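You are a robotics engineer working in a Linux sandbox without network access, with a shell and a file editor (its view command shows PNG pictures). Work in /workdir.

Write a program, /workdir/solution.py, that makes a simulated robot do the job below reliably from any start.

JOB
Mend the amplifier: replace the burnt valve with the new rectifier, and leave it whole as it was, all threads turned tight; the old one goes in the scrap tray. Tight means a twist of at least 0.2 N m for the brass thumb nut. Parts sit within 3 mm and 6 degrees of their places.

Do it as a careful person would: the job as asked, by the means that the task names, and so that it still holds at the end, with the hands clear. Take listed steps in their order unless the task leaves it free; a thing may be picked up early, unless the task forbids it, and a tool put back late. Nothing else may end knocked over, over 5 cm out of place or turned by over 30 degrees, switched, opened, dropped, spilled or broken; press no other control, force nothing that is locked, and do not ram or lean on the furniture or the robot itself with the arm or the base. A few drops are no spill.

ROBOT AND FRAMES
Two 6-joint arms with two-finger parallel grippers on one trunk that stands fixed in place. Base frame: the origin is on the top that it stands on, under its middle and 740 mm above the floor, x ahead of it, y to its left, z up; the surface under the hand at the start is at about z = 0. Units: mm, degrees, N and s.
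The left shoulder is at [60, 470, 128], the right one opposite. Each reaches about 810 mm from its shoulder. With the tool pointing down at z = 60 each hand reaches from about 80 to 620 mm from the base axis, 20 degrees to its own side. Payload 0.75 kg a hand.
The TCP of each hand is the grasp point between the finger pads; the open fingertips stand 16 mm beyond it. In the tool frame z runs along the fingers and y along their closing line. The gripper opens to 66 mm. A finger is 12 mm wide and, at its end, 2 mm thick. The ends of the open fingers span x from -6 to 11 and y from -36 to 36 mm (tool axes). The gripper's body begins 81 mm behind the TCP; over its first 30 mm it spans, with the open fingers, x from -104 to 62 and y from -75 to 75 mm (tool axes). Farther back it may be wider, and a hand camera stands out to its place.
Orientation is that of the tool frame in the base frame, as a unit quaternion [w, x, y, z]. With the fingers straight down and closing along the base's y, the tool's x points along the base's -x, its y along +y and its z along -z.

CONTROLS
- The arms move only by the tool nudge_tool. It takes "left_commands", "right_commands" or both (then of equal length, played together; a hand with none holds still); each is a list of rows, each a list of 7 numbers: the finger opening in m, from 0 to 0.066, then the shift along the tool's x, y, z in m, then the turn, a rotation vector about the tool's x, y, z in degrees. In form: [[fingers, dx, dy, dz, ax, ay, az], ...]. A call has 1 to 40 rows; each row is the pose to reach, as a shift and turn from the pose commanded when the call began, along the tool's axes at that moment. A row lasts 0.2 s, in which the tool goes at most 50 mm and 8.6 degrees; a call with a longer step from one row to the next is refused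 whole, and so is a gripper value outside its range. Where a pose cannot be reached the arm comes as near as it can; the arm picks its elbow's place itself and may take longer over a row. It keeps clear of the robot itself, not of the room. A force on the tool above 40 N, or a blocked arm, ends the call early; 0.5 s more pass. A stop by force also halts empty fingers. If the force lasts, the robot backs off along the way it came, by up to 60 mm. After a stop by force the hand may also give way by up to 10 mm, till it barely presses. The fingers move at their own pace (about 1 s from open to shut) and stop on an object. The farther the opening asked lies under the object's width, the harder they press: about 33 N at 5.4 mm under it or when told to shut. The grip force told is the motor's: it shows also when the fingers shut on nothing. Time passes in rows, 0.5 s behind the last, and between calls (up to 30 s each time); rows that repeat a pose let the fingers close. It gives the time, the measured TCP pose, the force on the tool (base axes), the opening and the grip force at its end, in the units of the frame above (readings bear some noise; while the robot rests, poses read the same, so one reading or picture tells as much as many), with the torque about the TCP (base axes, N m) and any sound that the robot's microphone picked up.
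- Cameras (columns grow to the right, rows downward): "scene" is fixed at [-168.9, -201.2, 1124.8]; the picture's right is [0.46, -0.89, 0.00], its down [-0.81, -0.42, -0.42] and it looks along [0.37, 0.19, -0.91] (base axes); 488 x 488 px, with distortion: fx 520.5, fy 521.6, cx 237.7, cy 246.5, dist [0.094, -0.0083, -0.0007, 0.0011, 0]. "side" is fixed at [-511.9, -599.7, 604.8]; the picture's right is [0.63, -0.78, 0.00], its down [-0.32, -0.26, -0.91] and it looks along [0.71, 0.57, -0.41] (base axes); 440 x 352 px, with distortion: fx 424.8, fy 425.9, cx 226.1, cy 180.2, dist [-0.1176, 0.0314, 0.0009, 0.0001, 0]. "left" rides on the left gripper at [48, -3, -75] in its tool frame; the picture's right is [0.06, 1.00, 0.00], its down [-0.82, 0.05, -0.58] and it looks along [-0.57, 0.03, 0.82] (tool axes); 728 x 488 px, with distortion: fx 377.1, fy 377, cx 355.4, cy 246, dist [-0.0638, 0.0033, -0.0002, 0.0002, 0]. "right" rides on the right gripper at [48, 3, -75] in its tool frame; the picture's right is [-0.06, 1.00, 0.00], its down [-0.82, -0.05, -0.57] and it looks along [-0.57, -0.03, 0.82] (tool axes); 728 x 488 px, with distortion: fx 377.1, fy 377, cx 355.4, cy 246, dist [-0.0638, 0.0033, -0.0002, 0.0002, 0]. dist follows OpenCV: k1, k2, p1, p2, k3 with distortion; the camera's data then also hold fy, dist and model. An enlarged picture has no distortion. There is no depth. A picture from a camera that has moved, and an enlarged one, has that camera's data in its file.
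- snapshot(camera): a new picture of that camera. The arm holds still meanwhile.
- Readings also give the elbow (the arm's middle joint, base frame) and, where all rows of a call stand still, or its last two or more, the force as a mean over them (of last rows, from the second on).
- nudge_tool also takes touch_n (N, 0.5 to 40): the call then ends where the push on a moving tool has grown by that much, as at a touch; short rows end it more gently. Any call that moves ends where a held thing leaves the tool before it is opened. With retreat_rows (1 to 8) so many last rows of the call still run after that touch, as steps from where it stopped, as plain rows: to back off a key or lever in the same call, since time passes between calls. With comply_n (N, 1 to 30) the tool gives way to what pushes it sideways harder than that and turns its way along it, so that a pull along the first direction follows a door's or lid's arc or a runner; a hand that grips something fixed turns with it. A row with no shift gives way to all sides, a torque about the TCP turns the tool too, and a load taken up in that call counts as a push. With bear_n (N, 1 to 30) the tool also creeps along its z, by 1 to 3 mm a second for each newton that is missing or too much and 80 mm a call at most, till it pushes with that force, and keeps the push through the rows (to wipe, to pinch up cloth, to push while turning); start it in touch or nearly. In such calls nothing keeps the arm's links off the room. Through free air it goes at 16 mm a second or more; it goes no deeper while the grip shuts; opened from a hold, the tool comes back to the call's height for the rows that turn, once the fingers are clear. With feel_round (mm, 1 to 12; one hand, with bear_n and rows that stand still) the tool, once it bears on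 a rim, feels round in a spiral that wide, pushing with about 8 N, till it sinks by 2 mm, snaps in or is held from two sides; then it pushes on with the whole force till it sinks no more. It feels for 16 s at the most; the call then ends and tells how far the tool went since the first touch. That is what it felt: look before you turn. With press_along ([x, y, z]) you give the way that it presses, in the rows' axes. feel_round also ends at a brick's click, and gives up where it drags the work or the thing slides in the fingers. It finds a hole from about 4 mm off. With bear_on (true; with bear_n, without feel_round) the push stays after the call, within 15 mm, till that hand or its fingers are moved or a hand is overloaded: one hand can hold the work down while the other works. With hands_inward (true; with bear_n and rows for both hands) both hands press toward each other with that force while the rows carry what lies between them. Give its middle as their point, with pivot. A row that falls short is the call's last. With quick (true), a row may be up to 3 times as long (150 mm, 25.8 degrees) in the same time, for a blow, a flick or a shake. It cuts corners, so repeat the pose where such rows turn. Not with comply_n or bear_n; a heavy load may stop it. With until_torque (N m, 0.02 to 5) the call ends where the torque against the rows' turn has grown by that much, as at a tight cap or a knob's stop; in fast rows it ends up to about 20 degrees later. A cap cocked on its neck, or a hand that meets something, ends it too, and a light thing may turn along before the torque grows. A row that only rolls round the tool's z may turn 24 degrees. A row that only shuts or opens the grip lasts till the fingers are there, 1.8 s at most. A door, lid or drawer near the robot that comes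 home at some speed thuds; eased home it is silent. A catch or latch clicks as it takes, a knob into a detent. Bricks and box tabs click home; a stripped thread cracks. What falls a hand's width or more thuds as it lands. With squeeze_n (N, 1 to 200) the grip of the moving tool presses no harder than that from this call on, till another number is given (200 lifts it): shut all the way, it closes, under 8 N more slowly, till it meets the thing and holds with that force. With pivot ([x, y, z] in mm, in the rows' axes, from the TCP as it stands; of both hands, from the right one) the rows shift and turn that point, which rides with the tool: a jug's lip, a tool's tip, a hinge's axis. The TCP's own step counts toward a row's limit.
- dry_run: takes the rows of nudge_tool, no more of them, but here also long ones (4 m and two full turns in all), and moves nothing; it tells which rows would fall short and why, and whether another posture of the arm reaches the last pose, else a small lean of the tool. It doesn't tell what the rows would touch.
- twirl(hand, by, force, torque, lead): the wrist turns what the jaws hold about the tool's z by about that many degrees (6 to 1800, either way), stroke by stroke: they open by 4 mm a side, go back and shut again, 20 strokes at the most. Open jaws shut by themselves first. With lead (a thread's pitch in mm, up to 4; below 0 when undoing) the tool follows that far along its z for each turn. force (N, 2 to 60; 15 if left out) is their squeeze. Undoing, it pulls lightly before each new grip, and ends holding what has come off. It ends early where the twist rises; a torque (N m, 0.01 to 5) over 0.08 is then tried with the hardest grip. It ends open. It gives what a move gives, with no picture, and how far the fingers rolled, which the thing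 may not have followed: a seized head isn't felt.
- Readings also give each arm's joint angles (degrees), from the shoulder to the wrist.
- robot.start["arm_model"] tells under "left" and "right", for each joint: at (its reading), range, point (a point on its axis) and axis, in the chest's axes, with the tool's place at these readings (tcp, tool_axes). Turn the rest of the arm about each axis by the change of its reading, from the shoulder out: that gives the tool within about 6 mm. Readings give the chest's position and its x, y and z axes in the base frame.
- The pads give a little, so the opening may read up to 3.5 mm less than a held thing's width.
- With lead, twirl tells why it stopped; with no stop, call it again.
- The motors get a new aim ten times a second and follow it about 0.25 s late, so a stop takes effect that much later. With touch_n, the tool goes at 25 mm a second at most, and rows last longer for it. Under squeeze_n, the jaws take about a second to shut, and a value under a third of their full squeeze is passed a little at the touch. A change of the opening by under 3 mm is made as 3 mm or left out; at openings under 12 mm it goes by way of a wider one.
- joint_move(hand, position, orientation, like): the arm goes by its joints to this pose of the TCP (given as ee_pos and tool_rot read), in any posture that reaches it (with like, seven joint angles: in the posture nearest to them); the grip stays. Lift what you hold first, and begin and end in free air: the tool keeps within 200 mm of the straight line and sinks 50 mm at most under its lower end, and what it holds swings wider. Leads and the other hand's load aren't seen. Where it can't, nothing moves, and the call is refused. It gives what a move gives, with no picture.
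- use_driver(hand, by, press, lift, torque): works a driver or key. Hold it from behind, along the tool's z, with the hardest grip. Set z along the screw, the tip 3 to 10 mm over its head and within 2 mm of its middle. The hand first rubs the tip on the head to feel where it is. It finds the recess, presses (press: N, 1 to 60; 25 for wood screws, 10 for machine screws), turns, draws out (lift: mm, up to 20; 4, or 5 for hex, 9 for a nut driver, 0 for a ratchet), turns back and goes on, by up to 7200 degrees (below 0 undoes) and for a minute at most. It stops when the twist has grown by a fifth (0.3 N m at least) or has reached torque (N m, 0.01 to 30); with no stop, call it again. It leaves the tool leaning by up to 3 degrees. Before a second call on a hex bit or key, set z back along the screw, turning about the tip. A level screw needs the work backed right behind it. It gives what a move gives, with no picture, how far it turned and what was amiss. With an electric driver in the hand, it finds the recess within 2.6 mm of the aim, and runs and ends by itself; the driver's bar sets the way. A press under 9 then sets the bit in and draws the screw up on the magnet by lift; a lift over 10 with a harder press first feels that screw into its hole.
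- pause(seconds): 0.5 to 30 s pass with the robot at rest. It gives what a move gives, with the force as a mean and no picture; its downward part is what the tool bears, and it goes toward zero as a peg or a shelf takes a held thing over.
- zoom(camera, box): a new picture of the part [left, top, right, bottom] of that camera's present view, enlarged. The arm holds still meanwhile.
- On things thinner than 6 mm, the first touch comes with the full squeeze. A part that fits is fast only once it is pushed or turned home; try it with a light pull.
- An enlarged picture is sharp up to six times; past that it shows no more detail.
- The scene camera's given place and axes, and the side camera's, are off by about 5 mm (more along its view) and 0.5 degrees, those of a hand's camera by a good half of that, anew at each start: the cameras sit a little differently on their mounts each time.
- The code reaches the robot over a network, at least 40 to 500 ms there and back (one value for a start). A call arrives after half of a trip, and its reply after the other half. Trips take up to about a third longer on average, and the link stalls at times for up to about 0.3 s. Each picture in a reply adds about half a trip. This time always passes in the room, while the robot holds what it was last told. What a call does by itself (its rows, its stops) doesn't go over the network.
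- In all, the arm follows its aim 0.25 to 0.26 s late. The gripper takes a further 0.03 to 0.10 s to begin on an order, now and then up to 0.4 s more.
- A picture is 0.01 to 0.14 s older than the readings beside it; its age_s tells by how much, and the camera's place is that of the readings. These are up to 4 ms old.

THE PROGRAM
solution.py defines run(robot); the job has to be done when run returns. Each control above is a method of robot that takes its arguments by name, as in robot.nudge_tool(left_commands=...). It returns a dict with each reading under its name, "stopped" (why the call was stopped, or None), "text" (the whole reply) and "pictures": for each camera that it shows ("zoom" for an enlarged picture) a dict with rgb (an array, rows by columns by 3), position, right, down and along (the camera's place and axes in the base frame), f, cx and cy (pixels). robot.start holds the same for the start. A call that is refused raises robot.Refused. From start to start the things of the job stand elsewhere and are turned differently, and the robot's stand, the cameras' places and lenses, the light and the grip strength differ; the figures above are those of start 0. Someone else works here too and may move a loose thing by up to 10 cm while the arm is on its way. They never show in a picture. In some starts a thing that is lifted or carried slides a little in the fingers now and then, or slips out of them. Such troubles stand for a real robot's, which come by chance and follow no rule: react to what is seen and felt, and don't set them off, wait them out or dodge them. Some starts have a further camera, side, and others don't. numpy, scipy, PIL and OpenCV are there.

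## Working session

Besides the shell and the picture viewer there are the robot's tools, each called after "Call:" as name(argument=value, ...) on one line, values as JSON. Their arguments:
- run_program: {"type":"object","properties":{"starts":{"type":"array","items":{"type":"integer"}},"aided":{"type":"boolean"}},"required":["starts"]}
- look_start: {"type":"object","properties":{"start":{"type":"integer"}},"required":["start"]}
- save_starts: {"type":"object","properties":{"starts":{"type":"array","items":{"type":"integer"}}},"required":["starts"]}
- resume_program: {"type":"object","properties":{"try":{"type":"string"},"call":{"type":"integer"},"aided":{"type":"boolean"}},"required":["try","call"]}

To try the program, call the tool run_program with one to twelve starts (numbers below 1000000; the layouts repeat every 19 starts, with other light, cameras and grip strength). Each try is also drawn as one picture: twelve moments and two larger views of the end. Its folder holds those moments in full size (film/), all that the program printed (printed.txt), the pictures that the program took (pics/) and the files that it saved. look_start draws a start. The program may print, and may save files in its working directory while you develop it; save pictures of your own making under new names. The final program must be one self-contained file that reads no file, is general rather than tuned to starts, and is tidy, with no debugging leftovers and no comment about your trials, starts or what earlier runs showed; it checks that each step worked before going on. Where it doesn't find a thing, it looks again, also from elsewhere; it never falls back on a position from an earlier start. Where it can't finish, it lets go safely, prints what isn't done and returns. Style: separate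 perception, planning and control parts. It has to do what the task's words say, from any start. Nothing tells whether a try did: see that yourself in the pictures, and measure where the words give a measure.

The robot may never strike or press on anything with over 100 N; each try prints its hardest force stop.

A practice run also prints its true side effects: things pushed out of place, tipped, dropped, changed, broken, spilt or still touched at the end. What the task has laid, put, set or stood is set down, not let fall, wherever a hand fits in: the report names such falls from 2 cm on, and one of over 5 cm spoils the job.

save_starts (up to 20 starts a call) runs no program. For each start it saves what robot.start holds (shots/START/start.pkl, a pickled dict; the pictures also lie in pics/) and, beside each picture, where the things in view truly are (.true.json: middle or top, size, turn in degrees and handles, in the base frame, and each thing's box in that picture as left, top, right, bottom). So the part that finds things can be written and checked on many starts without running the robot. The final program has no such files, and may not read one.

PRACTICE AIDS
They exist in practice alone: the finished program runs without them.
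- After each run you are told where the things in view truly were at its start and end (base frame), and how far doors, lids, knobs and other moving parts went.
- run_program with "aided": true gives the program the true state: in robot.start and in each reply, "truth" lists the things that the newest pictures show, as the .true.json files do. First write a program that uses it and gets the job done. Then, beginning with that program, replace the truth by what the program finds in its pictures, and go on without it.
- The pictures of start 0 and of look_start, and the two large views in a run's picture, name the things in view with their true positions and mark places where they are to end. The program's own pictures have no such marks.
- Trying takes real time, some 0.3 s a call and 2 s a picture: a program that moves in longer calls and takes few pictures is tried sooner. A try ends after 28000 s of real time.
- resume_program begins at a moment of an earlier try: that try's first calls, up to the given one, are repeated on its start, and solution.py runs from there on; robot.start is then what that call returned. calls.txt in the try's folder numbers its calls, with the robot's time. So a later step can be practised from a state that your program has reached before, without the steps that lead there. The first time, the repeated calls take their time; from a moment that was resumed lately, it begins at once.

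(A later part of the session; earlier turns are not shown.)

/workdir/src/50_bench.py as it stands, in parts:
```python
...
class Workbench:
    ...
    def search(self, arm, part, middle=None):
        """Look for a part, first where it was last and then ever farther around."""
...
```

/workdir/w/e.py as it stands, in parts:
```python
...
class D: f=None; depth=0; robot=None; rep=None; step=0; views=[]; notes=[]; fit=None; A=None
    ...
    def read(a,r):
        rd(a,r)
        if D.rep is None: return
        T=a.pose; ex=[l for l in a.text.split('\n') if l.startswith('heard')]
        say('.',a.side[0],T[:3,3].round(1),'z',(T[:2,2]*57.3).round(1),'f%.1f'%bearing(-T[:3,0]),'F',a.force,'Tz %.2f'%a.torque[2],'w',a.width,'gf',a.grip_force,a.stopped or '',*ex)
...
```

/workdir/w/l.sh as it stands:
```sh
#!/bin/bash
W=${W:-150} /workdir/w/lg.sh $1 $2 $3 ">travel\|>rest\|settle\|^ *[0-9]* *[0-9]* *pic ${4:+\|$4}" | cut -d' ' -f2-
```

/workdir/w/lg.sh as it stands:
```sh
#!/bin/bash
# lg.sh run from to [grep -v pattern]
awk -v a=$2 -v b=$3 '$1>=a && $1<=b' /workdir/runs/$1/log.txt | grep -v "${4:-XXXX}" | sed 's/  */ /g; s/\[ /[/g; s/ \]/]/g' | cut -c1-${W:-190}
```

Call:
run_program(starts=[57,60,61,63,65,66,67,68,69,70,72,73], aided=true)

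```text
start 57: the program ran to its end; ended at 1473 s after 562 calls; force stops 0; side effects: none; picture: runs/032_start57/film.png
truly, at the start (base frame, mm): valve cage middle [165.0, -40.0, 103.0], turned -90.0 degrees; output valve middle [165.0, 6.0, 99.0], turned -90.0 degrees; output valve middle [165.0, -86.0, 99.0], turned -90.0 degrees; rectifier middle [88.0, 211.0, 14.0], turned -136.0 degrees; brass thumb nut middle [165.0, 72.0, 60.0], turned -90.0 degrees; brass thumb nut middle [165.0, -152.0, 60.0], turned -90.0 degrees; burnt valve middle [165.0, -40.0, 99.0], turned -90.0 degrees; amp scrap top [265.0, -320.0, 4.0], turned -90.0 degrees; scrap tray middle [265.0, -320.0, 15.0], turned -90.0 degrees; amplifier chassis middle [205.0, -40.0, 56.0], turned -90.0 degrees; leaflet middle [402.0, 215.0, 133.0], turned -90.0 degrees; valve stand middle [235.0, 190.0, 9.0], turned -90.0 degrees
truly, at the end (base frame, mm): valve cage middle [164.0, -41.0, 103.0], turned -90.0 degrees; output valve middle [165.0, 6.0, 99.0], turned -90.0 degrees; output valve middle [165.0, -86.0, 99.0], turned -90.0 degrees; rectifier middle [165.0, -40.0, 99.0], turned -90.0 degrees; brass thumb nut middle [165.0, 72.0, 59.0], turned -53.0 degrees; brass thumb nut middle [165.0, -152.0, 59.0], turned -41.0 degrees; burnt valve middle [268.0, -320.0, 18.0], turned -4.0 degrees; amp scrap top [265.0, -320.0, 4.0], turned -90.0 degrees; scrap tray middle [265.0, -320.0, 15.0], turned -90.0 degrees; leaflet middle [402.0, 215.0, 133.0], turned -90.0 degrees; valve stand middle [235.0, 190.0, 9.0], turned -90.0 degrees; valve socket carton middle [515.0, -500.0, 40.0], turned -94.0 degrees
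ALL STEPS DONE
calls 562 pics 91 clock 1473.2

start 60: the program ran to its end; ended at 1575 s after 703 calls; force stops 0; side effects: none; picture: runs/032_start60/film.png
truly, at the start (base frame, mm): valve cage middle [165.0, 60.0, 103.0], turned -90.0 degrees; output valve middle [165.0, 106.0, 99.0], turned -90.0 degrees; output valve middle [165.0, 14.0, 99.0], turned -90.0 degrees; rectifier middle [235.0, 391.0, 14.0], turned -64.0 degrees; brass thumb nut middle [165.0, 172.0, 60.0], turned -90.0 degrees; brass thumb nut middle [165.0, -52.0, 60.0], turned -90.0 degrees; burnt valve middle [165.0, 60.0, 99.0], turned -90.0 degrees; amp scrap top [265.0, -220.0, 4.0], turned -90.0 degrees; amplifier chassis middle [205.0, 60.0, 56.0], turned -90.0 degrees; valve stand middle [235.0, 290.0, 9.0], turned -90.0 degrees; leaflet middle [449.0, 383.0, 133.0], turned -99.0 degrees; valve socket carton middle [515.0, -400.0, 40.0], turned -94.0 degrees; scrap tray middle [265.0, -220.0, 15.0], turned -90.0 degrees; packing slip carton middle [510.0, -730.0, 25.0], turned -86.0 degrees
truly, at the end (base frame, mm): valve cage middle [166.0, 60.0, 103.0], turned -90.0 degrees; output valve middle [165.0, 106.0, 99.0], turned -90.0 degrees; output valve middle [165.0, 14.0, 99.0], turned -90.0 degrees; rectifier middle [165.0, 60.0, 99.0], turned -90.0 degrees; brass thumb nut middle [165.0, 172.0, 59.0], turned 89.0 degrees; brass thumb nut middle [165.0, -52.0, 59.0], turned -26.0 degrees; burnt valve middle [264.0, -220.0, 18.0], turned -3.0 degrees; amp scrap top [265.0, -220.0, 4.0], turned -90.0 degrees; leaflet middle [449.0, 383.0, 133.0], turned -99.0 degrees; valve stand middle [235.0, 290.0, 9.0], turned -90.0 degrees; scrap tray middle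 [265.0, -220.0, 15.0], turned -90.0 degrees; valve socket carton middle [515.0, -400.0, 40.0], turned -94.0 degrees
586: the left thumb nut sits askew in the fingers @put_nut_on>start_nut
ALL STEPS DONE
calls 703 pics 111 clock 1575.4

start 61: the program ran to its end; ended at 1553 s after 740 calls; force stops 0; side effects: none; picture: runs/032_start61/film.png
truly, at the start (base frame, mm): valve cage middle [115.0, -40.0, 103.0], turned -90.0 degrees; output valve middle [115.0, 6.0, 99.0], turned -90.0 degrees; output valve middle [115.0, -86.0, 99.0], turned -90.0 degrees; rectifier middle [203.0, 299.0, 14.0], turned 16.0 degrees; brass thumb nut middle [115.0, 72.0, 60.0], turned -90.0 degrees; brass thumb nut middle [115.0, -152.0, 60.0], turned -90.0 degrees; burnt valve middle [115.0, -40.0, 99.0], turned -90.0 degrees; amp scrap top [215.0, -320.0, 4.0], turned -90.0 degrees; leaflet middle [409.0, 341.0, 133.0], turned -88.0 degrees; scrap tray middle [215.0, -320.0, 15.0], turned -90.0 degrees; valve socket carton middle [465.0, -500.0, 40.0], turned -94.0 degrees; mixed part carton middle [455.0, 760.0, 50.0], turned -93.0 degrees; valve stand middle [185.0, 190.0, 9.0], turned -90.0 degrees; amplifier chassis middle [155.0, -40.0, 56.0], turned -90.0 degrees
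truly, at the end (base frame, mm): valve cage middle [115.0, -40.0, 103.0], turned -90.0 degrees; output valve middle [115.0, 6.0, 99.0], turned -90.0 degrees; output valve middle [115.0, -86.0, 99.0], turned -90.0 degrees; rectifier middle [115.0, -40.0, 99.0], turned -90.0 degrees; brass thumb nut middle [115.0, 72.0, 59.0], turned 12.0 degrees; brass thumb nut middle [115.0, -152.0, 59.0], turned 2.0 degrees; burnt valve middle [218.0, -315.0, 18.0], turned 176.0 degrees; amp scrap top [215.0, -320.0, 4.0], turned -90.0 degrees; leaflet middle [409.0, 341.0, 133.0], turned -88.0 degrees; scrap tray middle [215.0, -320.0, 15.0], turned -90.0 degrees; valve socket carton middle [465.0, -500.0, 40.0], turned -94.0 degrees; valve stand middle [185.0, 190.0, 9.0], turned -90.0 degrees
ALL STEPS DONE
calls 740 pics 95 clock 1552.8

start 63: the program ran to its end; ended at 1484 s after 617 calls; force stops 0; side effects: none; picture: runs/032_start63/film.png
truly, at the start (base frame, mm): valve cage middle [165.0, 60.0, 103.0], turned -90.0 degrees; output valve middle [165.0, 106.0, 99.0], turned -90.0 degrees; rectifier middle [237.0, 391.0, 14.0], turned -158.0 degrees; brass thumb nut middle [165.0, 172.0, 60.0], turned -90.0 degrees; brass thumb nut middle [165.0, -52.0, 60.0], turned -90.0 degrees; burnt valve middle [165.0, 60.0, 99.0], turned -90.0 degrees; amp scrap top [265.0, -220.0, 4.0], turned -90.0 degrees; amplifier chassis middle [205.0, 60.0, 56.0], turned -90.0 degrees; scrap tray middle [265.0, -220.0, 15.0], turned -90.0 degrees; valve stand middle [235.0, 290.0, 9.0], turned -90.0 degrees; leaflet middle [430.0, 337.0, 133.0], turned -94.0 degrees
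truly, at the end (base frame, mm): valve cage middle [165.0, 61.0, 103.0], turned -90.0 degrees; output valve middle [165.0, 106.0, 99.0], turned -90.0 degrees; rectifier middle [165.0, 60.0, 99.0], turned -90.0 degrees; brass thumb nut middle [165.0, 172.0, 59.0], turned 4.0 degrees; brass thumb nut middle [165.0, -52.0, 59.0], turned 13.0 degrees; burnt valve middle [267.0, -221.0, 18.0], turned -5.0 degrees; amp scrap top [265.0, -220.0, 4.0], turned -90.0 degrees; leaflet middle [430.0, 337.0, 133.0], turned -94.0 degrees; valve stand middle [235.0, 290.0, 9.0], turned -90.0 degrees; scrap tray middle [265.0, -220.0, 15.0], turned -90.0 degrees; valve socket carton middle [515.0, -400.0, 40.0], turned -94.0 degrees
ALL STEPS DONE
calls 617 pics 93 clock 1483.7

start 65: the program ran to its end; ended at 1519 s after 643 calls; force stops 0; side effects: none; picture: runs/032_start65/film.png
truly, at the start (base frame, mm): valve cage middle [115.0, 60.0, 103.0], turned -90.0 degrees; output valve middle [115.0, 106.0, 99.0], turned -90.0 degrees; output valve middle [115.0, 14.0, 99.0], turned -90.0 degrees; rectifier middle [45.0, 248.0, 14.0], turned 55.0 degrees; brass thumb nut middle [115.0, 172.0, 60.0], turned -90.0 degrees; brass thumb nut middle [115.0, -52.0, 60.0], turned -90.0 degrees; burnt valve middle [115.0, 60.0, 99.0], turned -90.0 degrees; amp scrap top [215.0, -220.0, 4.0], turned -90.0 degrees; amplifier chassis middle [155.0, 60.0, 56.0], turned -90.0 degrees; valve socket carton middle [465.0, -400.0, 40.0], turned -94.0 degrees; valve stand middle [185.0, 290.0, 9.0], turned -90.0 degrees; leaflet middle [408.0, 432.0, 133.0], turned -89.0 degrees; scrap tray middle [215.0, -220.0, 15.0], turned -90.0 degrees; packing slip carton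 middle [460.0, -730.0, 25.0], turned -86.0 degrees
truly, at the end (base frame, mm): valve cage middle [114.0, 61.0, 103.0], turned -90.0 degrees; output valve middle [115.0, 106.0, 99.0], turned -90.0 degrees; output valve middle [115.0, 14.0, 99.0], turned -90.0 degrees; rectifier middle [115.0, 59.0, 99.0], turned -90.0 degrees; brass thumb nut middle [115.0, 172.0, 59.0], turned 10.0 degrees; brass thumb nut middle [115.0, -52.0, 59.0], turned -170.0 degrees; burnt valve middle [214.0, -221.0, 18.0], turned -5.0 degrees; amp scrap top [215.0, -220.0, 4.0], turned -90.0 degrees; leaflet middle [408.0, 432.0, 133.0], turned -89.0 degrees; valve stand middle [185.0, 290.0, 9.0], turned -90.0 degrees; valve socket carton middle [465.0, -400.0, 40.0], turned -94.0 degrees; scrap tray middle [215.0, -220.0, 15.0], turned -90.0 degrees
131: the right thumb nut has slipped out of the fingers @take_nut_off>park_nut>set_down>travel>follow>send>command
ALL STEPS DONE
calls 643 pics 89 clock 1519.1

start 66: the program ran to its end; ended at 1416 s after 627 calls; force stops 0; side effects: none; picture: runs/032_start66/film.png
truly, at the start (base frame, mm): valve cage middle [115.0, 60.0, 103.0], turned -90.0 degrees; output valve middle [115.0, 106.0, 99.0], turned -90.0 degrees; rectifier middle [274.0, 307.0, 14.0], turned -24.0 degrees; brass thumb nut middle [115.0, 172.0, 60.0], turned -90.0 degrees; brass thumb nut middle [115.0, -52.0, 60.0], turned -90.0 degrees; burnt valve middle [115.0, 60.0, 99.0], turned -90.0 degrees; amp scrap top [215.0, -220.0, 4.0], turned -90.0 degrees; leaflet middle [416.0, 406.0, 133.0], turned -90.0 degrees; amplifier chassis middle [155.0, 60.0, 56.0], turned -90.0 degrees; valve stand middle [185.0, 290.0, 9.0], turned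 -90.0 degrees; scrap tray middle [215.0, -220.0, 15.0], turned -90.0 degrees
truly, at the end (base frame, mm): valve cage middle [114.0, 61.0, 103.0], turned -90.0 degrees; output valve middle [115.0, 106.0, 99.0], turned -90.0 degrees; rectifier middle [115.0, 60.0, 99.0], turned -90.0 degrees; brass thumb nut middle [115.0, 172.0, 59.0], turned -81.0 degrees; brass thumb nut middle [115.0, -52.0, 59.0], turned 3.0 degrees; burnt valve middle [216.0, -222.0, 18.0], turned -5.0 degrees; amp scrap top [215.0, -220.0, 4.0], turned -90.0 degrees; leaflet middle [416.0, 406.0, 133.0], turned -90.0 degrees; valve stand middle [185.0, 290.0, 9.0], turned -90.0 degrees; valve socket carton middle [465.0, -400.0, 40.0], turned -94.0 degrees; scrap tray middle [215.0, -220.0, 15.0], turned -90.0 degrees
ALL STEPS DONE
calls 627 pics 103 clock 1416.3

start 67: the program ran to its end; ended at 871 s after 394 calls; force stops 1, the hardest at 42 N; side effects: none; picture: runs/032_start67/film.png
truly, at the start (base frame, mm): valve cage middle [115.0, 60.0, 103.0], turned -90.0 degrees; rectifier middle [42.0, 273.0, 14.0], turned 138.0 degrees; brass thumb nut middle [115.0, 172.0, 60.0], turned -90.0 degrees; brass thumb nut middle [115.0, -52.0, 60.0], turned -90.0 degrees; amp scrap top [215.0, -220.0, 4.0], turned -90.0 degrees; amplifier chassis middle [155.0, 60.0, 56.0], turned -90.0 degrees; scrap tray middle [215.0, -220.0, 15.0], turned -90.0 degrees; valve stand middle [185.0, 290.0, 9.0], turned -90.0 degrees; leaflet middle [361.0, 439.0, 133.0], turned -97.0 degrees
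truly, at the end (base frame, mm): valve cage middle [-146.0, -122.0, 53.0], turned -90.0 degrees; output valve middle [115.0, 106.0, 99.0], turned -90.0 degrees; output valve middle [115.0, 14.0, 99.0], turned -90.0 degrees; rectifier middle [115.0, 60.0, 99.0], turned -90.0 degrees; brass thumb nut middle [-85.0, 172.0, 7.0], turned 12.0 degrees; brass thumb nut middle [91.0, -153.0, 7.0], turned -18.0 degrees; burnt valve middle [215.0, -220.0, 18.0], turned -3.0 degrees; amp scrap top [215.0, -220.0, 4.0], turned -90.0 degrees; leaflet middle [361.0, 439.0, 133.0], turned -97.0 degrees; valve stand middle [185.0, 290.0, 9.0], turned -90.0 degrees; valve socket carton middle [465.0, -400.0, 40.0], turned -94.0 degrees; scrap tray middle [215.0, -220.0, 15.0], turned -90.0 degrees
317: the right hand was stopped in row 6 (right hand): the force on the tool passed its limit at 42 N (the readings are from after the stop); the commanded pose is now the measured one @put_cage_on>take_cage>settle>move>follow>send
338: found no clear way for the right arm @put_cage_on>travel>needed
348: found no clear way for the right arm @put_cage_on>travel>needed
358: found no clear way for the right arm @put_cage_on>travel>needed
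368: found no clear way for the right arm @put_cage_on>travel>needed
STOPPED in put the cage back : found no clear way for the right arm
calls 394 pics 61 clock 870.5

start 68: the program ran to its end; ended at 1844 s after 714 calls; force stops 0; side effects: none; picture: runs/032_start68/film.png
truly, at the start (base frame, mm): valve cage middle [115.0, 60.0, 103.0], turned -90.0 degrees; output valve middle [115.0, 106.0, 99.0], turned -90.0 degrees; output valve middle [115.0, 14.0, 99.0], turned -90.0 degrees; rectifier middle [98.0, 314.0, 14.0], turned -5.0 degrees; brass thumb nut middle [115.0, 172.0, 60.0], turned -90.0 degrees; brass thumb nut middle [115.0, -52.0, 60.0], turned -90.0 degrees; burnt valve middle [115.0, 60.0, 99.0], turned -90.0 degrees; amp scrap top [215.0, -220.0, 4.0], turned -90.0 degrees; valve stand middle [185.0, 290.0, 9.0], turned -90.0 degrees; leaflet middle [405.0, 438.0, 133.0], turned -92.0 degrees; amplifier chassis middle [155.0, 60.0, 56.0], turned -90.0 degrees; valve socket carton middle [465.0, -400.0, 40.0], turned -94.0 degrees; scrap tray middle [215.0, -220.0, 15.0], turned -90.0 degrees; packing slip carton middle [460.0, -730.0, 25.0], turned -86.0 degrees
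truly, at the end (base frame, mm): valve cage middle [115.0, 61.0, 103.0], turned -90.0 degrees; output valve middle [115.0, 106.0, 99.0], turned -90.0 degrees; output valve middle [115.0, 14.0, 99.0], turned -90.0 degrees; rectifier middle [115.0, 60.0, 99.0], turned -90.0 degrees; brass thumb nut middle [115.0, 172.0, 59.0], turned -19.0 degrees; brass thumb nut middle [115.0, -52.0, 59.0], turned -40.0 degrees; burnt valve middle [217.0, -221.0, 18.0], turned -4.0 degrees; amp scrap top [215.0, -220.0, 4.0], turned -90.0 degrees; leaflet middle [405.0, 438.0, 133.0], turned -92.0 degrees; valve stand middle [185.0, 290.0, 9.0], turned -90.0 degrees; valve socket carton middle [465.0, -400.0, 40.0], turned -94.0 degrees; scrap tray middle [215.0, -220.0, 15.0], turned -90.0 degrees
ALL STEPS DONE
calls 714 pics 106 clock 1844.2

start 69: the program ran to its end; ended at 1788 s after 716 calls; force stops 0; side effects: none; picture: runs/032_start69/film.png
truly, at the start (base frame, mm): valve cage middle [115.0, 60.0, 103.0], turned -90.0 degrees; output valve middle [115.0, 106.0, 99.0], turned -90.0 degrees; output valve middle [115.0, 14.0, 99.0], turned -90.0 degrees; rectifier middle [-11.0, 246.0, 14.0], turned -175.0 degrees; brass thumb nut middle [115.0, 172.0, 60.0], turned -90.0 degrees; brass thumb nut middle [115.0, -52.0, 60.0], turned -90.0 degrees; burnt valve middle [115.0, 60.0, 99.0], turned -90.0 degrees; amp scrap top [215.0, -220.0, 4.0], turned -90.0 degrees; leaflet middle [379.0, 367.0, 133.0], turned -94.0 degrees; amplifier chassis middle [155.0, 60.0, 56.0], turned -90.0 degrees; valve stand middle [185.0, 290.0, 9.0], turned -90.0 degrees; scrap tray middle [215.0, -220.0, 15.0], turned -90.0 degrees
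truly, at the end (base frame, mm): valve cage middle [114.0, 61.0, 103.0], turned -90.0 degrees; output valve middle [115.0, 106.0, 99.0], turned -90.0 degrees; output valve middle [115.0, 14.0, 99.0], turned -90.0 degrees; rectifier middle [115.0, 60.0, 99.0], turned -90.0 degrees; brass thumb nut middle [115.0, 172.0, 59.0], turned 143.0 degrees; brass thumb nut middle [115.0, -52.0, 59.0], turned -37.0 degrees; burnt valve middle [216.0, -218.0, 18.0], turned -4.0 degrees; amp scrap top [215.0, -220.0, 4.0], turned -90.0 degrees; leaflet middle [379.0, 367.0, 133.0], turned -94.0 degrees; valve stand middle [185.0, 290.0, 9.0], turned -90.0 degrees; valve socket carton middle [465.0, -400.0, 40.0], turned -94.0 degrees; scrap tray middle [215.0, -220.0, 15.0], turned -90.0 degrees
134: the right thumb nut has slipped out of the fingers @take_nut_off>unscrew>lift_nut>move>follow>send>command
ALL STEPS DONE
calls 716 pics 101 clock 1788.1

start 70: the program ran to its end; ended at 1496 s after 634 calls; force stops 0; side effects: none; picture: runs/032_start70/film.png
truly, at the start (base frame, mm): valve cage middle [115.0, 60.0, 103.0], turned -90.0 degrees; output valve middle [115.0, 14.0, 99.0], turned -90.0 degrees; rectifier middle [87.0, 309.0, 14.0], turned -47.0 degrees; brass thumb nut middle [115.0, 172.0, 60.0], turned -90.0 degrees; brass thumb nut middle [115.0, -52.0, 60.0], turned -90.0 degrees; burnt valve middle [115.0, 60.0, 99.0], turned -90.0 degrees; amp scrap top [215.0, -220.0, 4.0], turned -90.0 degrees; leaflet middle [395.0, 290.0, 133.0], turned -91.0 degrees; amplifier chassis middle [155.0, 60.0, 56.0], turned -90.0 degrees; scrap tray middle [215.0, -220.0, 15.0], turned -90.0 degrees; valve stand middle [185.0, 290.0, 9.0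], turned -90.0 degrees
truly, at the end (base frame, mm): valve cage middle [116.0, 60.0, 103.0], turned -90.0 degrees; output valve middle [115.0, 14.0, 99.0], turned -90.0 degrees; rectifier middle [115.0, 60.0, 99.0], turned -90.0 degrees; brass thumb nut middle [115.0, 172.0, 59.0], turned 10.0 degrees; brass thumb nut middle [115.0, -52.0, 59.0], turned -47.0 degrees; burnt valve middle [217.0, -219.0, 18.0], turned -3.0 degrees; amp scrap top [215.0, -220.0, 4.0], turned -90.0 degrees; leaflet middle [395.0, 290.0, 133.0], turned -91.0 degrees; valve stand middle [185.0, 290.0, 9.0], turned -90.0 degrees; valve socket carton middle [465.0, -400.0, 40.0], turned -94.0 degrees; scrap tray middle [215.0, -220.0, 15.0], turned -90.0 degrees
ALL STEPS DONE
calls 634 pics 96 clock 1496.2

start 72: the program ran to its end; ended at 1524 s after 615 calls; force stops 0; side effects: none; picture: runs/032_start72/film.png
truly, at the start (base frame, mm): valve cage middle [215.0, 60.0, 103.0], turned -90.0 degrees; output valve middle [215.0, 106.0, 99.0], turned -90.0 degrees; output valve middle [215.0, 14.0, 99.0], turned -90.0 degrees; rectifier middle [163.0, 347.0, 14.0], turned -49.0 degrees; brass thumb nut middle [215.0, 172.0, 60.0], turned -90.0 degrees; brass thumb nut middle [215.0, -52.0, 60.0], turned -90.0 degrees; burnt valve middle [215.0, 60.0, 99.0], turned -90.0 degrees; amp scrap top [315.0, -220.0, 4.0], turned -90.0 degrees; amplifier chassis middle [255.0, 60.0, 56.0], turned -90.0 degrees; valve stand middle [285.0, 290.0, 9.0], turned -90.0 degrees; scrap tray middle [315.0, -220.0, 15.0], turned -90.0 degrees; leaflet middle [502.0, 389.0, 133.0], turned -96.0 degrees
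truly, at the end (base frame, mm): valve cage middle [215.0, 61.0, 103.0], turned -90.0 degrees; output valve middle [215.0, 106.0, 99.0], turned -90.0 degrees; output valve middle [215.0, 14.0, 99.0], turned -90.0 degrees; rectifier middle [215.0, 60.0, 99.0], turned -90.0 degrees; brass thumb nut middle [215.0, 172.0, 59.0], turned 54.0 degrees; brass thumb nut middle [215.0, -52.0, 59.0], turned -52.0 degrees; burnt valve middle [318.0, -219.0, 18.0], turned -176.0 degrees; amp scrap top [315.0, -220.0, 4.0], turned -90.0 degrees; valve stand middle [285.0, 290.0, 9.0], turned -90.0 degrees; leaflet middle [502.0, 389.0, 133.0], turned -96.0 degrees; scrap tray middle [315.0, -220.0, 15.0], turned -90.0 degrees
ALL STEPS DONE
calls 615 pics 88 clock 1524.2

start 73: the program ran to its end; ended at 1805 s after 663 calls; force stops 0; side effects: none; picture: runs/032_start73/film.png
truly, at the start (base frame, mm): valve cage middle [115.0, 60.0, 103.0], turned -90.0 degrees; rectifier middle [246.0, 369.0, 14.0], turned -169.0 degrees; brass thumb nut middle [115.0, 172.0, 60.0], turned -90.0 degrees; brass thumb nut middle [115.0, -52.0, 60.0], turned -90.0 degrees; amp scrap top [215.0, -220.0, 4.0], turned -90.0 degrees; leaflet middle [411.0, 299.0, 133.0], turned -86.0 degrees; amplifier chassis middle [155.0, 60.0, 56.0], turned -90.0 degrees; scrap tray middle [215.0, -220.0, 15.0], turned -90.0 degrees; valve stand middle [185.0, 290.0, 9.0], turned -90.0 degrees
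truly, at the end (base frame, mm): valve cage middle [115.0, 61.0, 103.0], turned -90.0 degrees; rectifier middle [115.0, 60.0, 99.0], turned -90.0 degrees; brass thumb nut middle [115.0, 172.0, 59.0], turned -17.0 degrees; brass thumb nut middle [115.0, -52.0, 59.0], turned -37.0 degrees; burnt valve middle [217.0, -221.0, 18.0], turned -6.0 degrees; amp scrap top [215.0, -220.0, 4.0], turned -90.0 degrees; leaflet middle [411.0, 299.0, 133.0], turned -86.0 degrees; valve stand middle [185.0, 290.0, 9.0], turned -90.0 degrees; valve socket carton middle [465.0, -400.0, 40.0], turned -94.0 degrees; scrap tray middle [215.0, -220.0, 15.0], turned -90.0 degrees
ALL STEPS DONE
calls 663 pics 98 clock 1805.0
```

```bash
cd /workdir; bash w/l.sh 032_start67 305 342 | cut -c1-210 | grep -v "^ *[0-9]* *[0-9]* *\(pic\|fits\)" | head -70; grep -h "cage_place\|cage_grip" runs/032_start67/log.txt | cut -c1-160 | head -4
```

```text
305 725 . r [-180.6 -196.1 351.5] z [3.7 9.3] f81.0 F [3.2 -6.4 -6.6] Tz 0.09 w 65.9 gf 0.1 
306 726 . r [-262.4 -218.2 236.5] z [0.2 12.] f90.5 F [-5.4 6.3 2.8] Tz 0.08 w 65.9 gf 0.1 
307 726 sight R True 0.94/92 moved [0.1 0.3 0.2 0.1 -0.1 0.1]
307 726 =look_at -> pic48 
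307 726 =spot valve cage pic48 -> True mid [-262.5 -149.1 53.8] true [-262. -149. 53.] yaw -90.0 tilt 0 
307 726 >approach R valve cage 45
307 726 =cage_grip R valve cage -> T([0. 0. 143.] b-90.0 z[0. 10. -1.]) 
308 728 . r [-256.5 -156.1 140.5] z [-0. 9.1] f89.8 F [-0.8 0. 1.7] Tz -0.09 w 65.9 gf 0.1 
309 728 sight R False 0.75/12 0.76/13 moved [0. 0. 0. 0. 0. 0.]
309 728 =spot valve cage pic49 -> True mid [-264.2 -144.6 52.6] true [-263. -144. 53.] yaw -90.0 tilt 0 
309 728 =approach -> T([-264.3 -144.5 92.6] b-89.7 z[0.2 9.8 -1.]) 
309 728 >close_in R T([-264.3 -144.5 92.6] b-89.7 z[0.2 9.8 -1.]) 36 0.60
310 729 . r [-265.6 -151.4 124.9] z [0.2 9.7] f90.5 F [1.2 -0.7 1.2] Tz 0.04 w 65.9 gf 0.0 
311 730 . r [-264.2 -152.4 124.7] z [0.5 9.3] f90.4 F [1.1 -1.8 -4.1] Tz -0.04 w 65.9 gf 0.1 
312 731 . r [-265. -151.3 125.5] z [0.3 9.7] f90.4 F [-0.7 -0.8 -3.7] Tz 0.03 w 65.9 gf 0.0 
313 732 . r [-265.1 -151.2 125.8] z [0.3 9.7] f90.4 F [-0.4 -0.6 -3.9] Tz -0.06 w 65.9 gf 0.0 
314 733 . r [-264.9 -149.3 126.9] z [0.4 10.2] f90.6 F [-0.1 -0.4 -3.5] Tz 0.02 w 65.9 gf 0.1 
315 734 . r [-264.7 -150.5 126.8] z [0.4 9.9] f90.6 F [-0.5 -0.6 -4.3] Tz -0.05 w 65.9 gf 0.0 
316 736 . r [-285.7 -148.4 119.] z [-2.8 12.3] f91.5 F [-2.9 -8.1 23.4] Tz 0.41 w 65.9 gf 0.1 
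317 737 . r [-289.5 -147.8 117.8] z [-3.7 12.6] f92.0 F [-1.7 1.5 2.2] Tz 0.05 w 65.9 gf 0.0 stopped in row 6 (right hand): the force on the tool pas
317 737 !! TROUBLE the right hand was stopped in row 6 (right hand): the force on the tool passed its limit at 42 N (the readings are from after the 
318 739 . l [111.9 383. 346.2] z [-0.2 -1.7] f-0.1 F [0.1 0. -0.4] Tz 0.08 w 65.9 gf 0.1 
318 739 . r [-289.5 -147.8 118.] z [-3.6 12.7] f92.0 F [-1.3 0.5 1.8] Tz 0.06 w 65.9 gf 0.0 
319 740 . r [-289.5 -147.8 118.] z [-3.6 12.7] f91.9 F [-1.2 2.1 1.4] Tz 0.12 w 65.9 gf 0.1 
320 741 . r [-289.4 -147.8 118.1] z [-3.5 12.8] f92.1 F [-0.7 2.4 0.8] Tz 0.08 w 65.9 gf 0.0 
321 742 . r [-287.2 -148.9 149.1] z [-3. 12.5] f92.1 F [0.3 -1.1 -3.8] Tz -0.11 w 65.9 gf 0.1 
321 742 >take_cage 
321 742 >look_at R [-264.2 -144.6 52.6] 280 90.30
322 744 . r [-258.6 -214.9 240.6] z [-0.5 12.2] f90.1 F [-4.1 5.9 0.1] Tz 0.06 w 65.9 gf 0.0 
323 744 sight R True 0.93/96 moved [0.3 0.1 0.1 -0. 0. 0.]
323 744 =look_at -> pic50 
323 744 =spot valve cage pic50 -> True mid [-276.7 -74.9 53.4] true [-277. -75. 53.] yaw -92.0 tilt 0 
323 744 >approach R valve cage 45
323 744 =cage_grip R valve cage -> T([0. 0. 143.] b-90.0 z[0. 10. -1.]) 
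324 748 . r [-279.3 -83.7 138.] z [0.6 8.6] f88.3 F [4.6 -9.9 -2.7] Tz -0.11 w 65.9 gf 0.2 
325 748 sight R False 0.20/2 0.55/6 moved [0. 0. 0. 0. 0. 0.]
325 748 =spot valve cage pic51 -> True mid [-277.7 -73.6 52.8] true [-277. -75. 53.] yaw -92.0 tilt 0 
325 748 =approach -> T([-277.9 -73.5 92.8] b-91.9 z[0.5 9.8 -1.]) 
325 748 >close_in R T([-277.9 -73.5 92.8] b-91.9 z[0.5 9.8 -1.]) 36 0.60
326 750 . r [-278.6 -76.4 130.2] z [0.5 10.1] f87.9 F [-1.2 1.7 2.6] Tz 0.04 w 65.9 gf 0.1 
327 750 . r [-277. -79.5 123.7] z [0.8 9.5] f88.0 F [-4.4 8.8 0.1] Tz -0.07 w 65.9 gf 0.0 
328 751 . r [-278. -80.1 124.] z [0.4 9.4] f88.5 F [-4.6 6.6 -0.6] Tz -0.07 w 65.9 gf 0.0 
329 753 . r [-276.4 -73.3 95.] z [0.4 9.7] f88.0 F [-0.2 1.6 3.4] Tz 0.05 w 65.9 gf 0.1 
330 754 . r [-275.9 -72.4 93.1] z [0.9 10.2] f87.7 F [-0.6 2.1 2.2] Tz 0.01 w 65.9 gf 0.0 
331 755 . r [-276.7 -74.1 91.1] z [0.6 9.7] f88.1 F [1.3 -1.8 1.6] Tz -0.06 w 65.9 gf 0.0 
332 756 . r [-278.4 -74.5 91.4] z [0.2 9.7] f88.1 F [1.4 -3.1 0.6] Tz -0.05 w 65.9 gf 0.1 
333 757 . r [-278.1 -73.7 90.7] z [0.4 10.1] f88.4 F [2.2 -1.2 0.6] Tz 0.02 w 65.9 gf 0.0 
333 757 >grasp R valve cage
334 758 . r [-277.9 -73.7 90.7] z [0.5 10.1] f88.5 F [0.5 0.5 3.3] Tz -0.08 w 53.4 gf 33.1 
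334 758 >lift_cage 
335 759 . r [-277.6 -76.9 110.9] z [0.8 8.8] f88.8 F [-0.2 0.9 -7.5] Tz 0.02 w 53.4 gf 32.8 
336 759 sight R False 0.00/0 1.00/1 moved [0. 0. 0. 0. 0. 0.]
336 759 >check_hold R pic52
336 759 =check_hold -> True held T([24.8 -0.6 138.8] b-89.7 z[-10.1 0.3 -1.]) at T([-275.7 -79.4 -29.6] b-1.6 z[-0.8 1.2 1.]) 
337 764 . l [-115.1 233.2 226.4] z [26.6 -25.8] f-45.6 F [-3.8 -2.9 2.9] Tz 0.00 w 65.9 gf 0.0 
338 764 sight L True 0.90/415 moved [-0.1 0. 0.2 -0.1 -0.1 -0.]
338 764 !! TROUBLE found no clear way for the right arm
339 775 . l [-114.9 233.1 226.3] z [26.4 -26.1] f-45.7 F [-1.1 -1.4 0.5] Tz -0.02 w 65.9 gf 0.0 
340 776 . l [-115. 233. 226.3] z [26.4 -26.2] f-45.7 F [-1.1 -0.9 0.1] Tz -0.06 w 65.9 gf 0.0 
341 777 . l [-114.7 233.2 226.4] z [26.4 -26.1] f-45.7 F [0.3 -1.2 1.] Tz -0.07 w 65.9 gf 0.0 
342 779 . l [-114.1 232.2 259.3] z [26.3 -26.4] f-46.3 F [0. 1.7 -3.1] Tz 0.02 w 65.9 gf 0.1 
342 779 . r [-278.6 -75.6 116.6] z [0.6 9.5] f88.8 F [-0.2 2.1 -3.6] Tz 0.05 w 53.4 gf 33.2 
 133   488   =cage_grip R  valve cage -> T([  0.   0. 143.] b-90.0 z[ 0. 10. -1.])  
 145   503 =cage_place R   -> T([-263.3 -147.5  -50. ] b0.0 z[0. 0. 1.])  
 307   726   =cage_grip R  valve cage -> T([  0.   0. 143.] b-90.0 z[ 0. 10. -1.])  
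 323   744   =cage_grip R  valve cage -> T([  0.   0. 143.] b-90.0 z[ 0. 10. -1.])  
```

View /workdir/runs/032_start67/film.png

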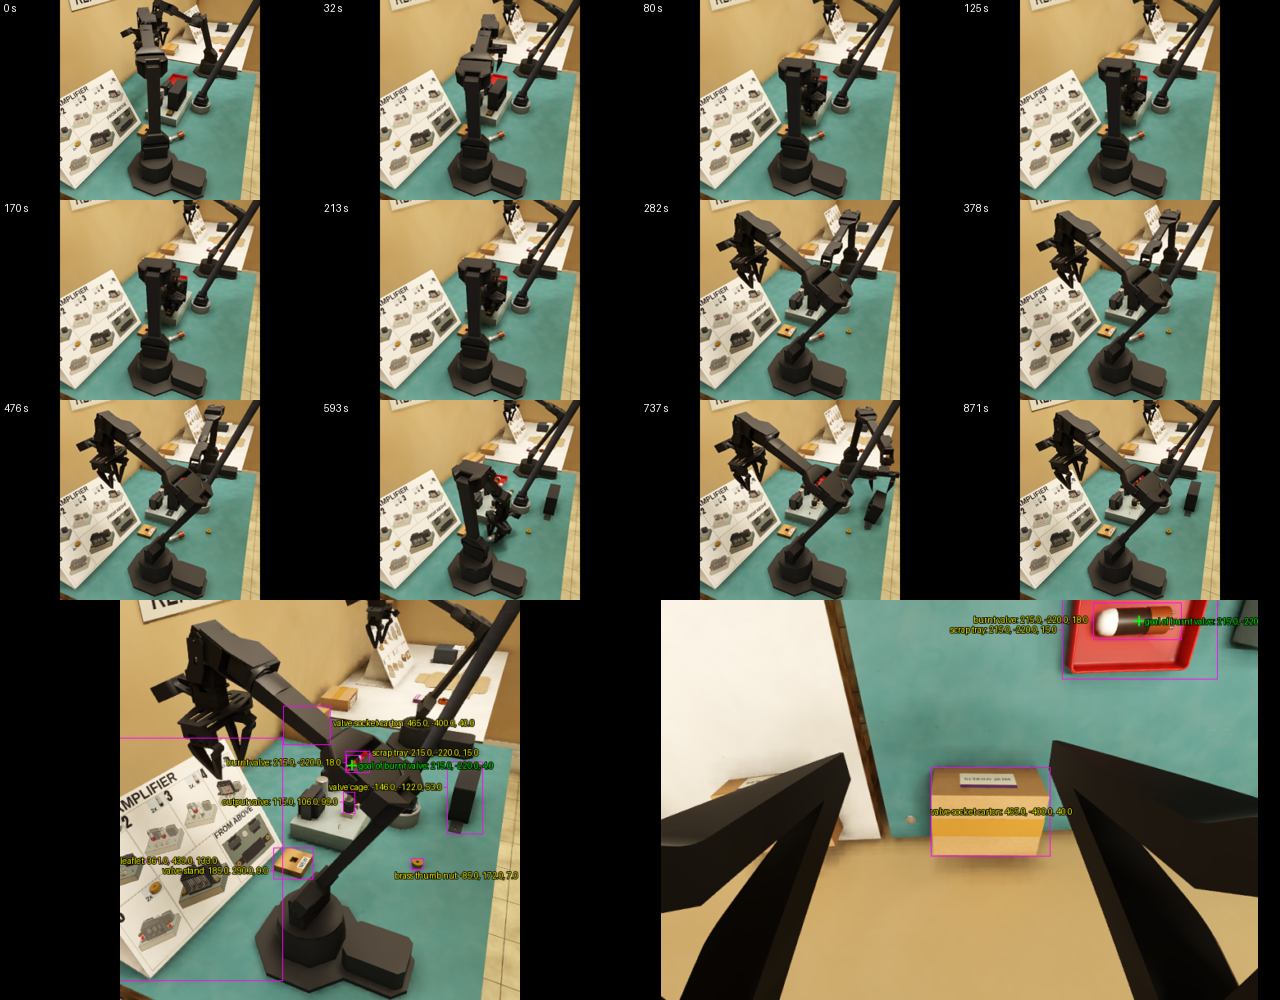

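```bash
cd /workdir && cat > w/sum.py <<'EOF'
import sys,glob,re
for run in sorted(sum((glob.glob('/workdir/runs/'+g) for g in sys.argv[1:]),[])):
    L=open(run+'/log.txt').read().split('\n'); txt='\n'.join(L)
    w=[]; cur=None
    for l in L:
        m=re.search(r'>wrench (\w) (\S+) (\S+) (\S+)',l)
        if m: cur=m.groups()
        m=re.search(r'=wrench -> (\w+)',l)
        if m and cur[1]=='0': w.append(cur[0]+cur[3][1:]+('!' if m.group(1)=='True' else ''))
    seg=lambda a,b:[s.split(b)[0] for s in txt.split(a)[1:]]
    print(run.split('/')[-1],'wrench',' '.join(w),'| plug',[s.count('>touch_down') for s in seg('>plug_in','>let_go')],'cage',[s.count('>touch_down') for s in seg('>lower_cage','>let_go')],'start',[s.count('>touch_down') for s in seg('>start_nut','>let_go')],'search',txt.count('>search'),'rec',txt.count('RECOVER'))
EOF
python3 w/sum.py '032*'; bash w/l.sh 032_start60 560 580 | grep "check_hold\|grasp\|spot" | cut -c1-200; bash w/l.sh 032_start65 131 140 | grep "spot" | cut -c1-200;  bash w/l.sh 032_start69 134 150 | grep "spot\|>" | cut -c1-160 | head
```

```text
571 1243 >check_hold L pic94 ([0. 0. 13.],22)
572 1243 =check_hold -> True held T([2.5 0.1 19.1] b180.0 z[-14.9 0.1 -1.]) at T([-0.3 113.1 72.6] b-75.4 z[3.9 -14.3 1.]) 
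574 1246 >check_hold L pic96
574 1246 =check_hold -> True held T([2.5 0. 19.2] b-180.0 z[-14.4 -0.1 -1.]) at T([-26.5 181.9 28.9] b-89.9 z[-0.5 1. 1.]) 
137 542 =spot right thumb nut pic18 -> True mid [-66.3 -246.8 12.8] true [-66. -247. 12.] yaw -140.0 tilt 90 
139 546 =spot valve cage pic19 -> True mid [0.3 -1.2 104.9] true [-1. 0. 103.] yaw -90.0 tilt 0 
134 569 RECOVER 134: the right thumb nut has slipped out of the fingers @take_nut_off>unscrew>lift_nut>move>follow>send>command
138 576 >search R right thumb nut
138 576 >look_at R [-0.2 -112.1 60.] 330 81.47
140 578 =look_at -> pic18 
140 578 =spot right thumb nut pic18 -> True mid [0.3 -108.9 60.4] true [1. -111. 67.] yaw -42.0 tilt 2 
140 578 >unscrew R right thumb nut
140 578 >reach_nut R right thumb nut -15.00
143 583 >nut_height R right thumb nut
145 583 =nut_height -> 59.92 
146 586 >close_in R T([0. -112. 79.9] b-105.0 z[0. 0. -1.]) 16Traceback (most recent call last):
  File "/workdir/w/sum.py", line 9, in <module>
    if m and cur[1]=='0': w.append(cur[0]+cur[3][1:]+('!' if m.group(1)=='True' else ''))
             ~~~^^^
TypeError: 'NoneType' object is not subscriptable
```

```bash
cd /workdir && grep -m2 ">wrench" runs/032_start60/log.txt; sed -i 's/>wrench (\\w)/>wrench +(\\w)/' w/sum.py; python3 w/sum.py '032*'; grep -n "thumb nut" runs/032_start60/log.txt | grep "spot\|grasp" | cut -c1-190 | tail -12; grep -n "nut_grip\|nut_place\|>take_nut" runs/032_start65/log.txt | cut -c1-150
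```

```text
 469  1100  >wrench  R 19.00 7.50 0.15
 473  1107  >wrench  R 19.00 7.50 0.15
032_start57 wrench R.33 R.33 R.33! L.33! | plug [1] cage [1] start [1, 1] search 0 rec 0
032_start60 wrench R.33! L.33 L.33 L.33! | plug [1] cage [2] start [3, 2, 0, 1] search 2 rec 1
032_start61 wrench R.33 R.33 R.33! L.33! | plug [2] cage [1] start [1, 2] search 0 rec 0
032_start63 wrench R.33! L.33 L.33 L.33 L.27! | plug [1] cage [1] start [1, 1] search 0 rec 0
032_start65 wrench R.33 R.33 R.33 R.27! L.33 L.33! | plug [1] cage [1] start [1, 1] search 1 rec 1
032_start66 wrench R.33 R.33 R.33! L.33 L.33 L.33 L.27! | plug [1] cage [2] start [1, 1] search 0 rec 0
032_start67 wrench  | plug [1] cage [] start [] search 0 rec 5
032_start68 wrench R.33 R.33 R.33 R.27! L.33! | plug [5] cage [1] start [2, 1] search 1 rec 0
032_start69 wrench R.33 R.33 R.33! L.33 L.33 L.33 L.27 L.24! | plug [1] cage [1] start [1, 1] search 1 rec 1
032_start70 wrench R.33 R.33! L.33 L.33 L.33 L.27! | plug [1] cage [1] start [1, 1] search 1 rec 0
032_start72 wrench R.33! L.33 L.33 L.33 L.27 L.24! | plug [1] cage [1] start [1, 1] search 1 rec 0
032_start73 wrench R.33 R.33 R.33 R.27 R.24! L.33! | plug [1] cage [2] start [1, 1] search 1 rec 0
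120:  51   260   >grasp  L left thumb nut
154:  68   277  =spot  left thumb nut pic14 -> True mid [-25.5 211.2   6.8] true [-25. 211.   7.] yaw 83.0 tilt 0 
205:  97   498   >grasp  R right thumb nut
239: 114   516  =spot  right thumb nut pic19 -> True mid [ -49.7 -209.6    5.1] true [ -49. -211.    7.] yaw -3.0 tilt 0 
829: 383   875   =spot  right thumb nut pic72 -> True mid [ -49.3 -209.6    5.3] true [ -49. -211.    7.] yaw -3.0 tilt 0 
840: 388   881  >grasp  R right thumb nut
1095: 542  1216   =spot  left thumb nut pic90 -> True mid [-25.3 211.2   7.3] true [-25. 211.   7.] yaw 83.0 tilt 0 
1105: 546  1221  >grasp  L left thumb nut
1176: 586  1258   =spot  left thumb nut pic97 -> True mid [-25.2 181.9   7. ] true [-25. 182.   7.] yaw 75.0 tilt 0 
1193: 592  1266   =spot  left thumb nut pic98 -> True mid [-25.  182.1   7.6] true [-25. 182.   7.] yaw 75.0 tilt 0 
1202: 595  1271  >grasp  L left thumb nut
148:  63   272 =nut_place L   ([-66.2 191.6  10.7],[ 103.1 -279.2   12.6]) -> T([-200.   111.3    0.1] b15.0 z[-0.2  0.3  1. ])  
270: 130   533 =nut_place R   ([-66.2 191.6  10.7],[ 103.1 -279.2   12.6]) -> T([ -25.  -212.7    0. ] b13.7 z[0.2 0.1 1. ])  
749: 344   816 >take_nut  R right thumb nut
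751: 344   816   =nut_grip R  right thumb nut -> T([ -63.6 -250.    24.8] b-49.7 z[-18.5  21.9  -0.9])  
769: 352   829  =nut_place R   ([ -0.6  -1.1 100. ],[  99.8 -280.5   15.5]) -> T([ -50.1 -318.5    4.4] b-179.5 z[  0.5 -19.6   0.9])  
801: 368   847   =nut_grip R  right thumb nut -> T([ -49.8 -317.    19.4] b-90.0 z[ 0.  0. -1.])  
1094: 544  1213 >take_nut  L left thumb nut
1096: 544  1213   =nut_grip L  left thumb nut -> T([-199.8  111.9   20.8] b90.0 z[ 0. -0. -1.])  
```

```bash
cd /workdir && python3 - <<'EOF'
import re
for s in (69,72,73,63):
    L=open(f'/workdir/runs/032_start{s}/log.txt').read().split('\n'); out=[]
    for i,l in enumerate(L):
        m=re.search(r'>wrench +(\w) (\S+) (\S+) (\S+)',l)
        if m:
            rows=[]
            for k in L[i+1:]:
                if '=wrench' in k: break
                r=re.search(r'\. \w \[(.*?)\] z .* f(\S+) F \[(.*?)\] Tz (\S+) w (\S+) gf (\S+)',k)
                if r: rows.append(r.groups())
            if m.group(2)=='0' or 'True' in k:
                j=max(n for n,r in enumerate(rows) if float(r[5])>5); j0=min(n for n,r in enumerate(rows) if float(r[5])>5)
                print(s,m.group(1),m.group(4),k.split()[-1],' | '.join('f%s Tz%s w%s gf%s z%s'%(r[1],r[3],r[4],r[5],r[0].split()[2]) for r in rows[j0:j0+2]))
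EOF
```

```text
69 R 0.15 True f104.5 Tz-0.13 w23.8 gf32.2 z74.2 | f85.0 Tz-0.31 w22.8 gf27.8 z73.9
69 R 0.33 False f104.9 Tz-0.13 w24.5 gf33.1 z74. | f76.1 Tz0.33 w22.8 gf33.1 z74.2
69 R 0.33 False f105.1 Tz-0.03 w24.1 gf33.2 z74. | f76.1 Tz0.39 w22.4 gf32.7 z73.9
69 R 0.33 True f104.3 Tz-0.01 w24.1 gf33.1 z74.4 | f77.6 Tz-0.16 w22.1 gf33.4 z74.4
69 L 0.15 True f-75.3 Tz-0.09 w23.5 gf32.0 z75.6 | f-97.2 Tz-0.30 w22.8 gf29.7 z75.6
69 L 0.33 False f-74.6 Tz-0.10 w24.5 gf32.7 z75.6 | f-103.4 Tz0.34 w22.8 gf33.0 z75.5
69 L 0.33 False f-75.5 Tz-0.14 w24.5 gf33.2 z75.6 | f-104.1 Tz0.32 w22.8 gf32.5 z75.5
69 L 0.33 False f-75.6 Tz-0.08 w24.1 gf32.6 z75.4 | f-104.2 Tz0.31 w22.8 gf33.3 z75.6
69 L 0.27 False f-75.6 Tz0.06 w24.1 gf32.9 z75.5 | f-104.6 Tz0.32 w22.8 gf32.1 z75.6
69 L 0.24 True f-75.5 Tz-0.01 w24.1 gf33.2 z75.4 | f-77.4 Tz-0.31 w24.5 gf32.6 z75.4
72 R 0.15 True f104.7 Tz-0.05 w24.3 gf32.4 z74.9 | f90.9 Tz-0.32 w24.3 gf32.2 z74.9
72 R 0.33 True f105.2 Tz-0.03 w23.8 gf32.9 z75. | f94.1 Tz-0.04 w23.8 gf32.8 z74.9
72 L 0.15 True f-75.2 Tz0.00 w23.5 gf31.6 z71.5 | f-100.1 Tz-0.10 w23.5 gf30.6 z71.4
72 L 0.33 False f-75.0 Tz0.03 w24.3 gf33.0 z71.6 | f-103.4 Tz0.41 w22.7 gf32.8 z71.5
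72 L 0.33 False f-75.5 Tz-0.11 w24.3 gf33.3 z71.6 | f-104.5 Tz0.33 w22.7 gf32.9 z71.6
72 L 0.33 False f-75.9 Tz-0.13 w24.3 gf32.6 z71.3 | f-104.1 Tz0.38 w22.7 gf32.9 z71.2
72 L 0.27 False f-76.0 Tz-0.17 w24.3 gf33.6 z71.7 | f-104.9 Tz0.25 w22.7 gf33.1 z71.7
72 L 0.24 True f-75.5 Tz-0.17 w24.3 gf33.4 z71.7 | f-77.6 Tz-0.35 w24.3 gf32.4 z71.7
73 R 0.15 True f105.0 Tz-0.10 w23.1 gf32.1 z72.7 | f86.3 Tz-0.28 w22.8 gf30.5 z72.9
73 R 0.33 False f104.9 Tz-0.15 w24.1 gf33.0 z72.5 | f75.7 Tz0.31 w22.8 gf33.0 z72.3
73 R 0.33 False f104.6 Tz0.08 w24.3 gf33.3 z72.3 | f75.4 Tz0.27 w21.9 gf32.8 z72.3
73 R 0.33 False f104.6 Tz-0.02 w24.3 gf32.8 z72.5 | f75.7 Tz0.29 w22.8 gf32.7 z72.5
73 R 0.27 False f104.3 Tz0.00 w24.3 gf33.2 z72.6 | f75.4 Tz0.33 w22.8 gf33.1 z72.5
73 R 0.24 True f104.5 Tz-0.06 w24.3 gf32.7 z72.5 | f102.5 Tz-0.27 w24.5 gf32.7 z72.5
73 L 0.15 True f-75.2 Tz0.08 w23.5 gf31.8 z74.7 | f-90.3 Tz-0.13 w23.3 gf31.5 z74.7
73 L 0.33 True f-74.8 Tz-0.08 w23.0 gf33.9 z75.1 | f-87.1 Tz-0.28 w22.8 gf33.3 z75.1
63 R 0.15 True f104.7 Tz0.09 w23.8 gf31.8 z75.5 | f77.3 Tz-0.06 w23.8 gf31.4 z75.3
63 R 0.33 True f104.9 Tz-0.13 w24.1 gf33.4 z75.4 | f77.0 Tz-0.14 w22.7 gf33.2 z75.3
63 L 0.15 True f-75.8 Tz-0.12 w24.5 gf32.2 z73.2 | f-102.0 Tz-0.25 w23.0 gf19.0 z73.
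63 L 0.33 False f-74.8 Tz-0.01 w24.5 gf33.2 z73.1 | f-103.6 Tz0.29 w22.7 gf33.1 z72.9
63 L 0.33 False f-75.4 Tz-0.07 w24.1 gf33.4 z72.9 | f-104.4 Tz0.29 w22.3 gf33.2 z72.8
63 L 0.33 False f-75.0 Tz0.02 w23.8 gf33.1 z72.9 | f-103.4 Tz0.39 w22.0 gf32.9 z72.6
63 L 0.27 True f-75.5 Tz0.00 w23.8 gf33.2 z72.8 | f-77.4 Tz-0.13 w23.8 gf33.1 z72.8
```

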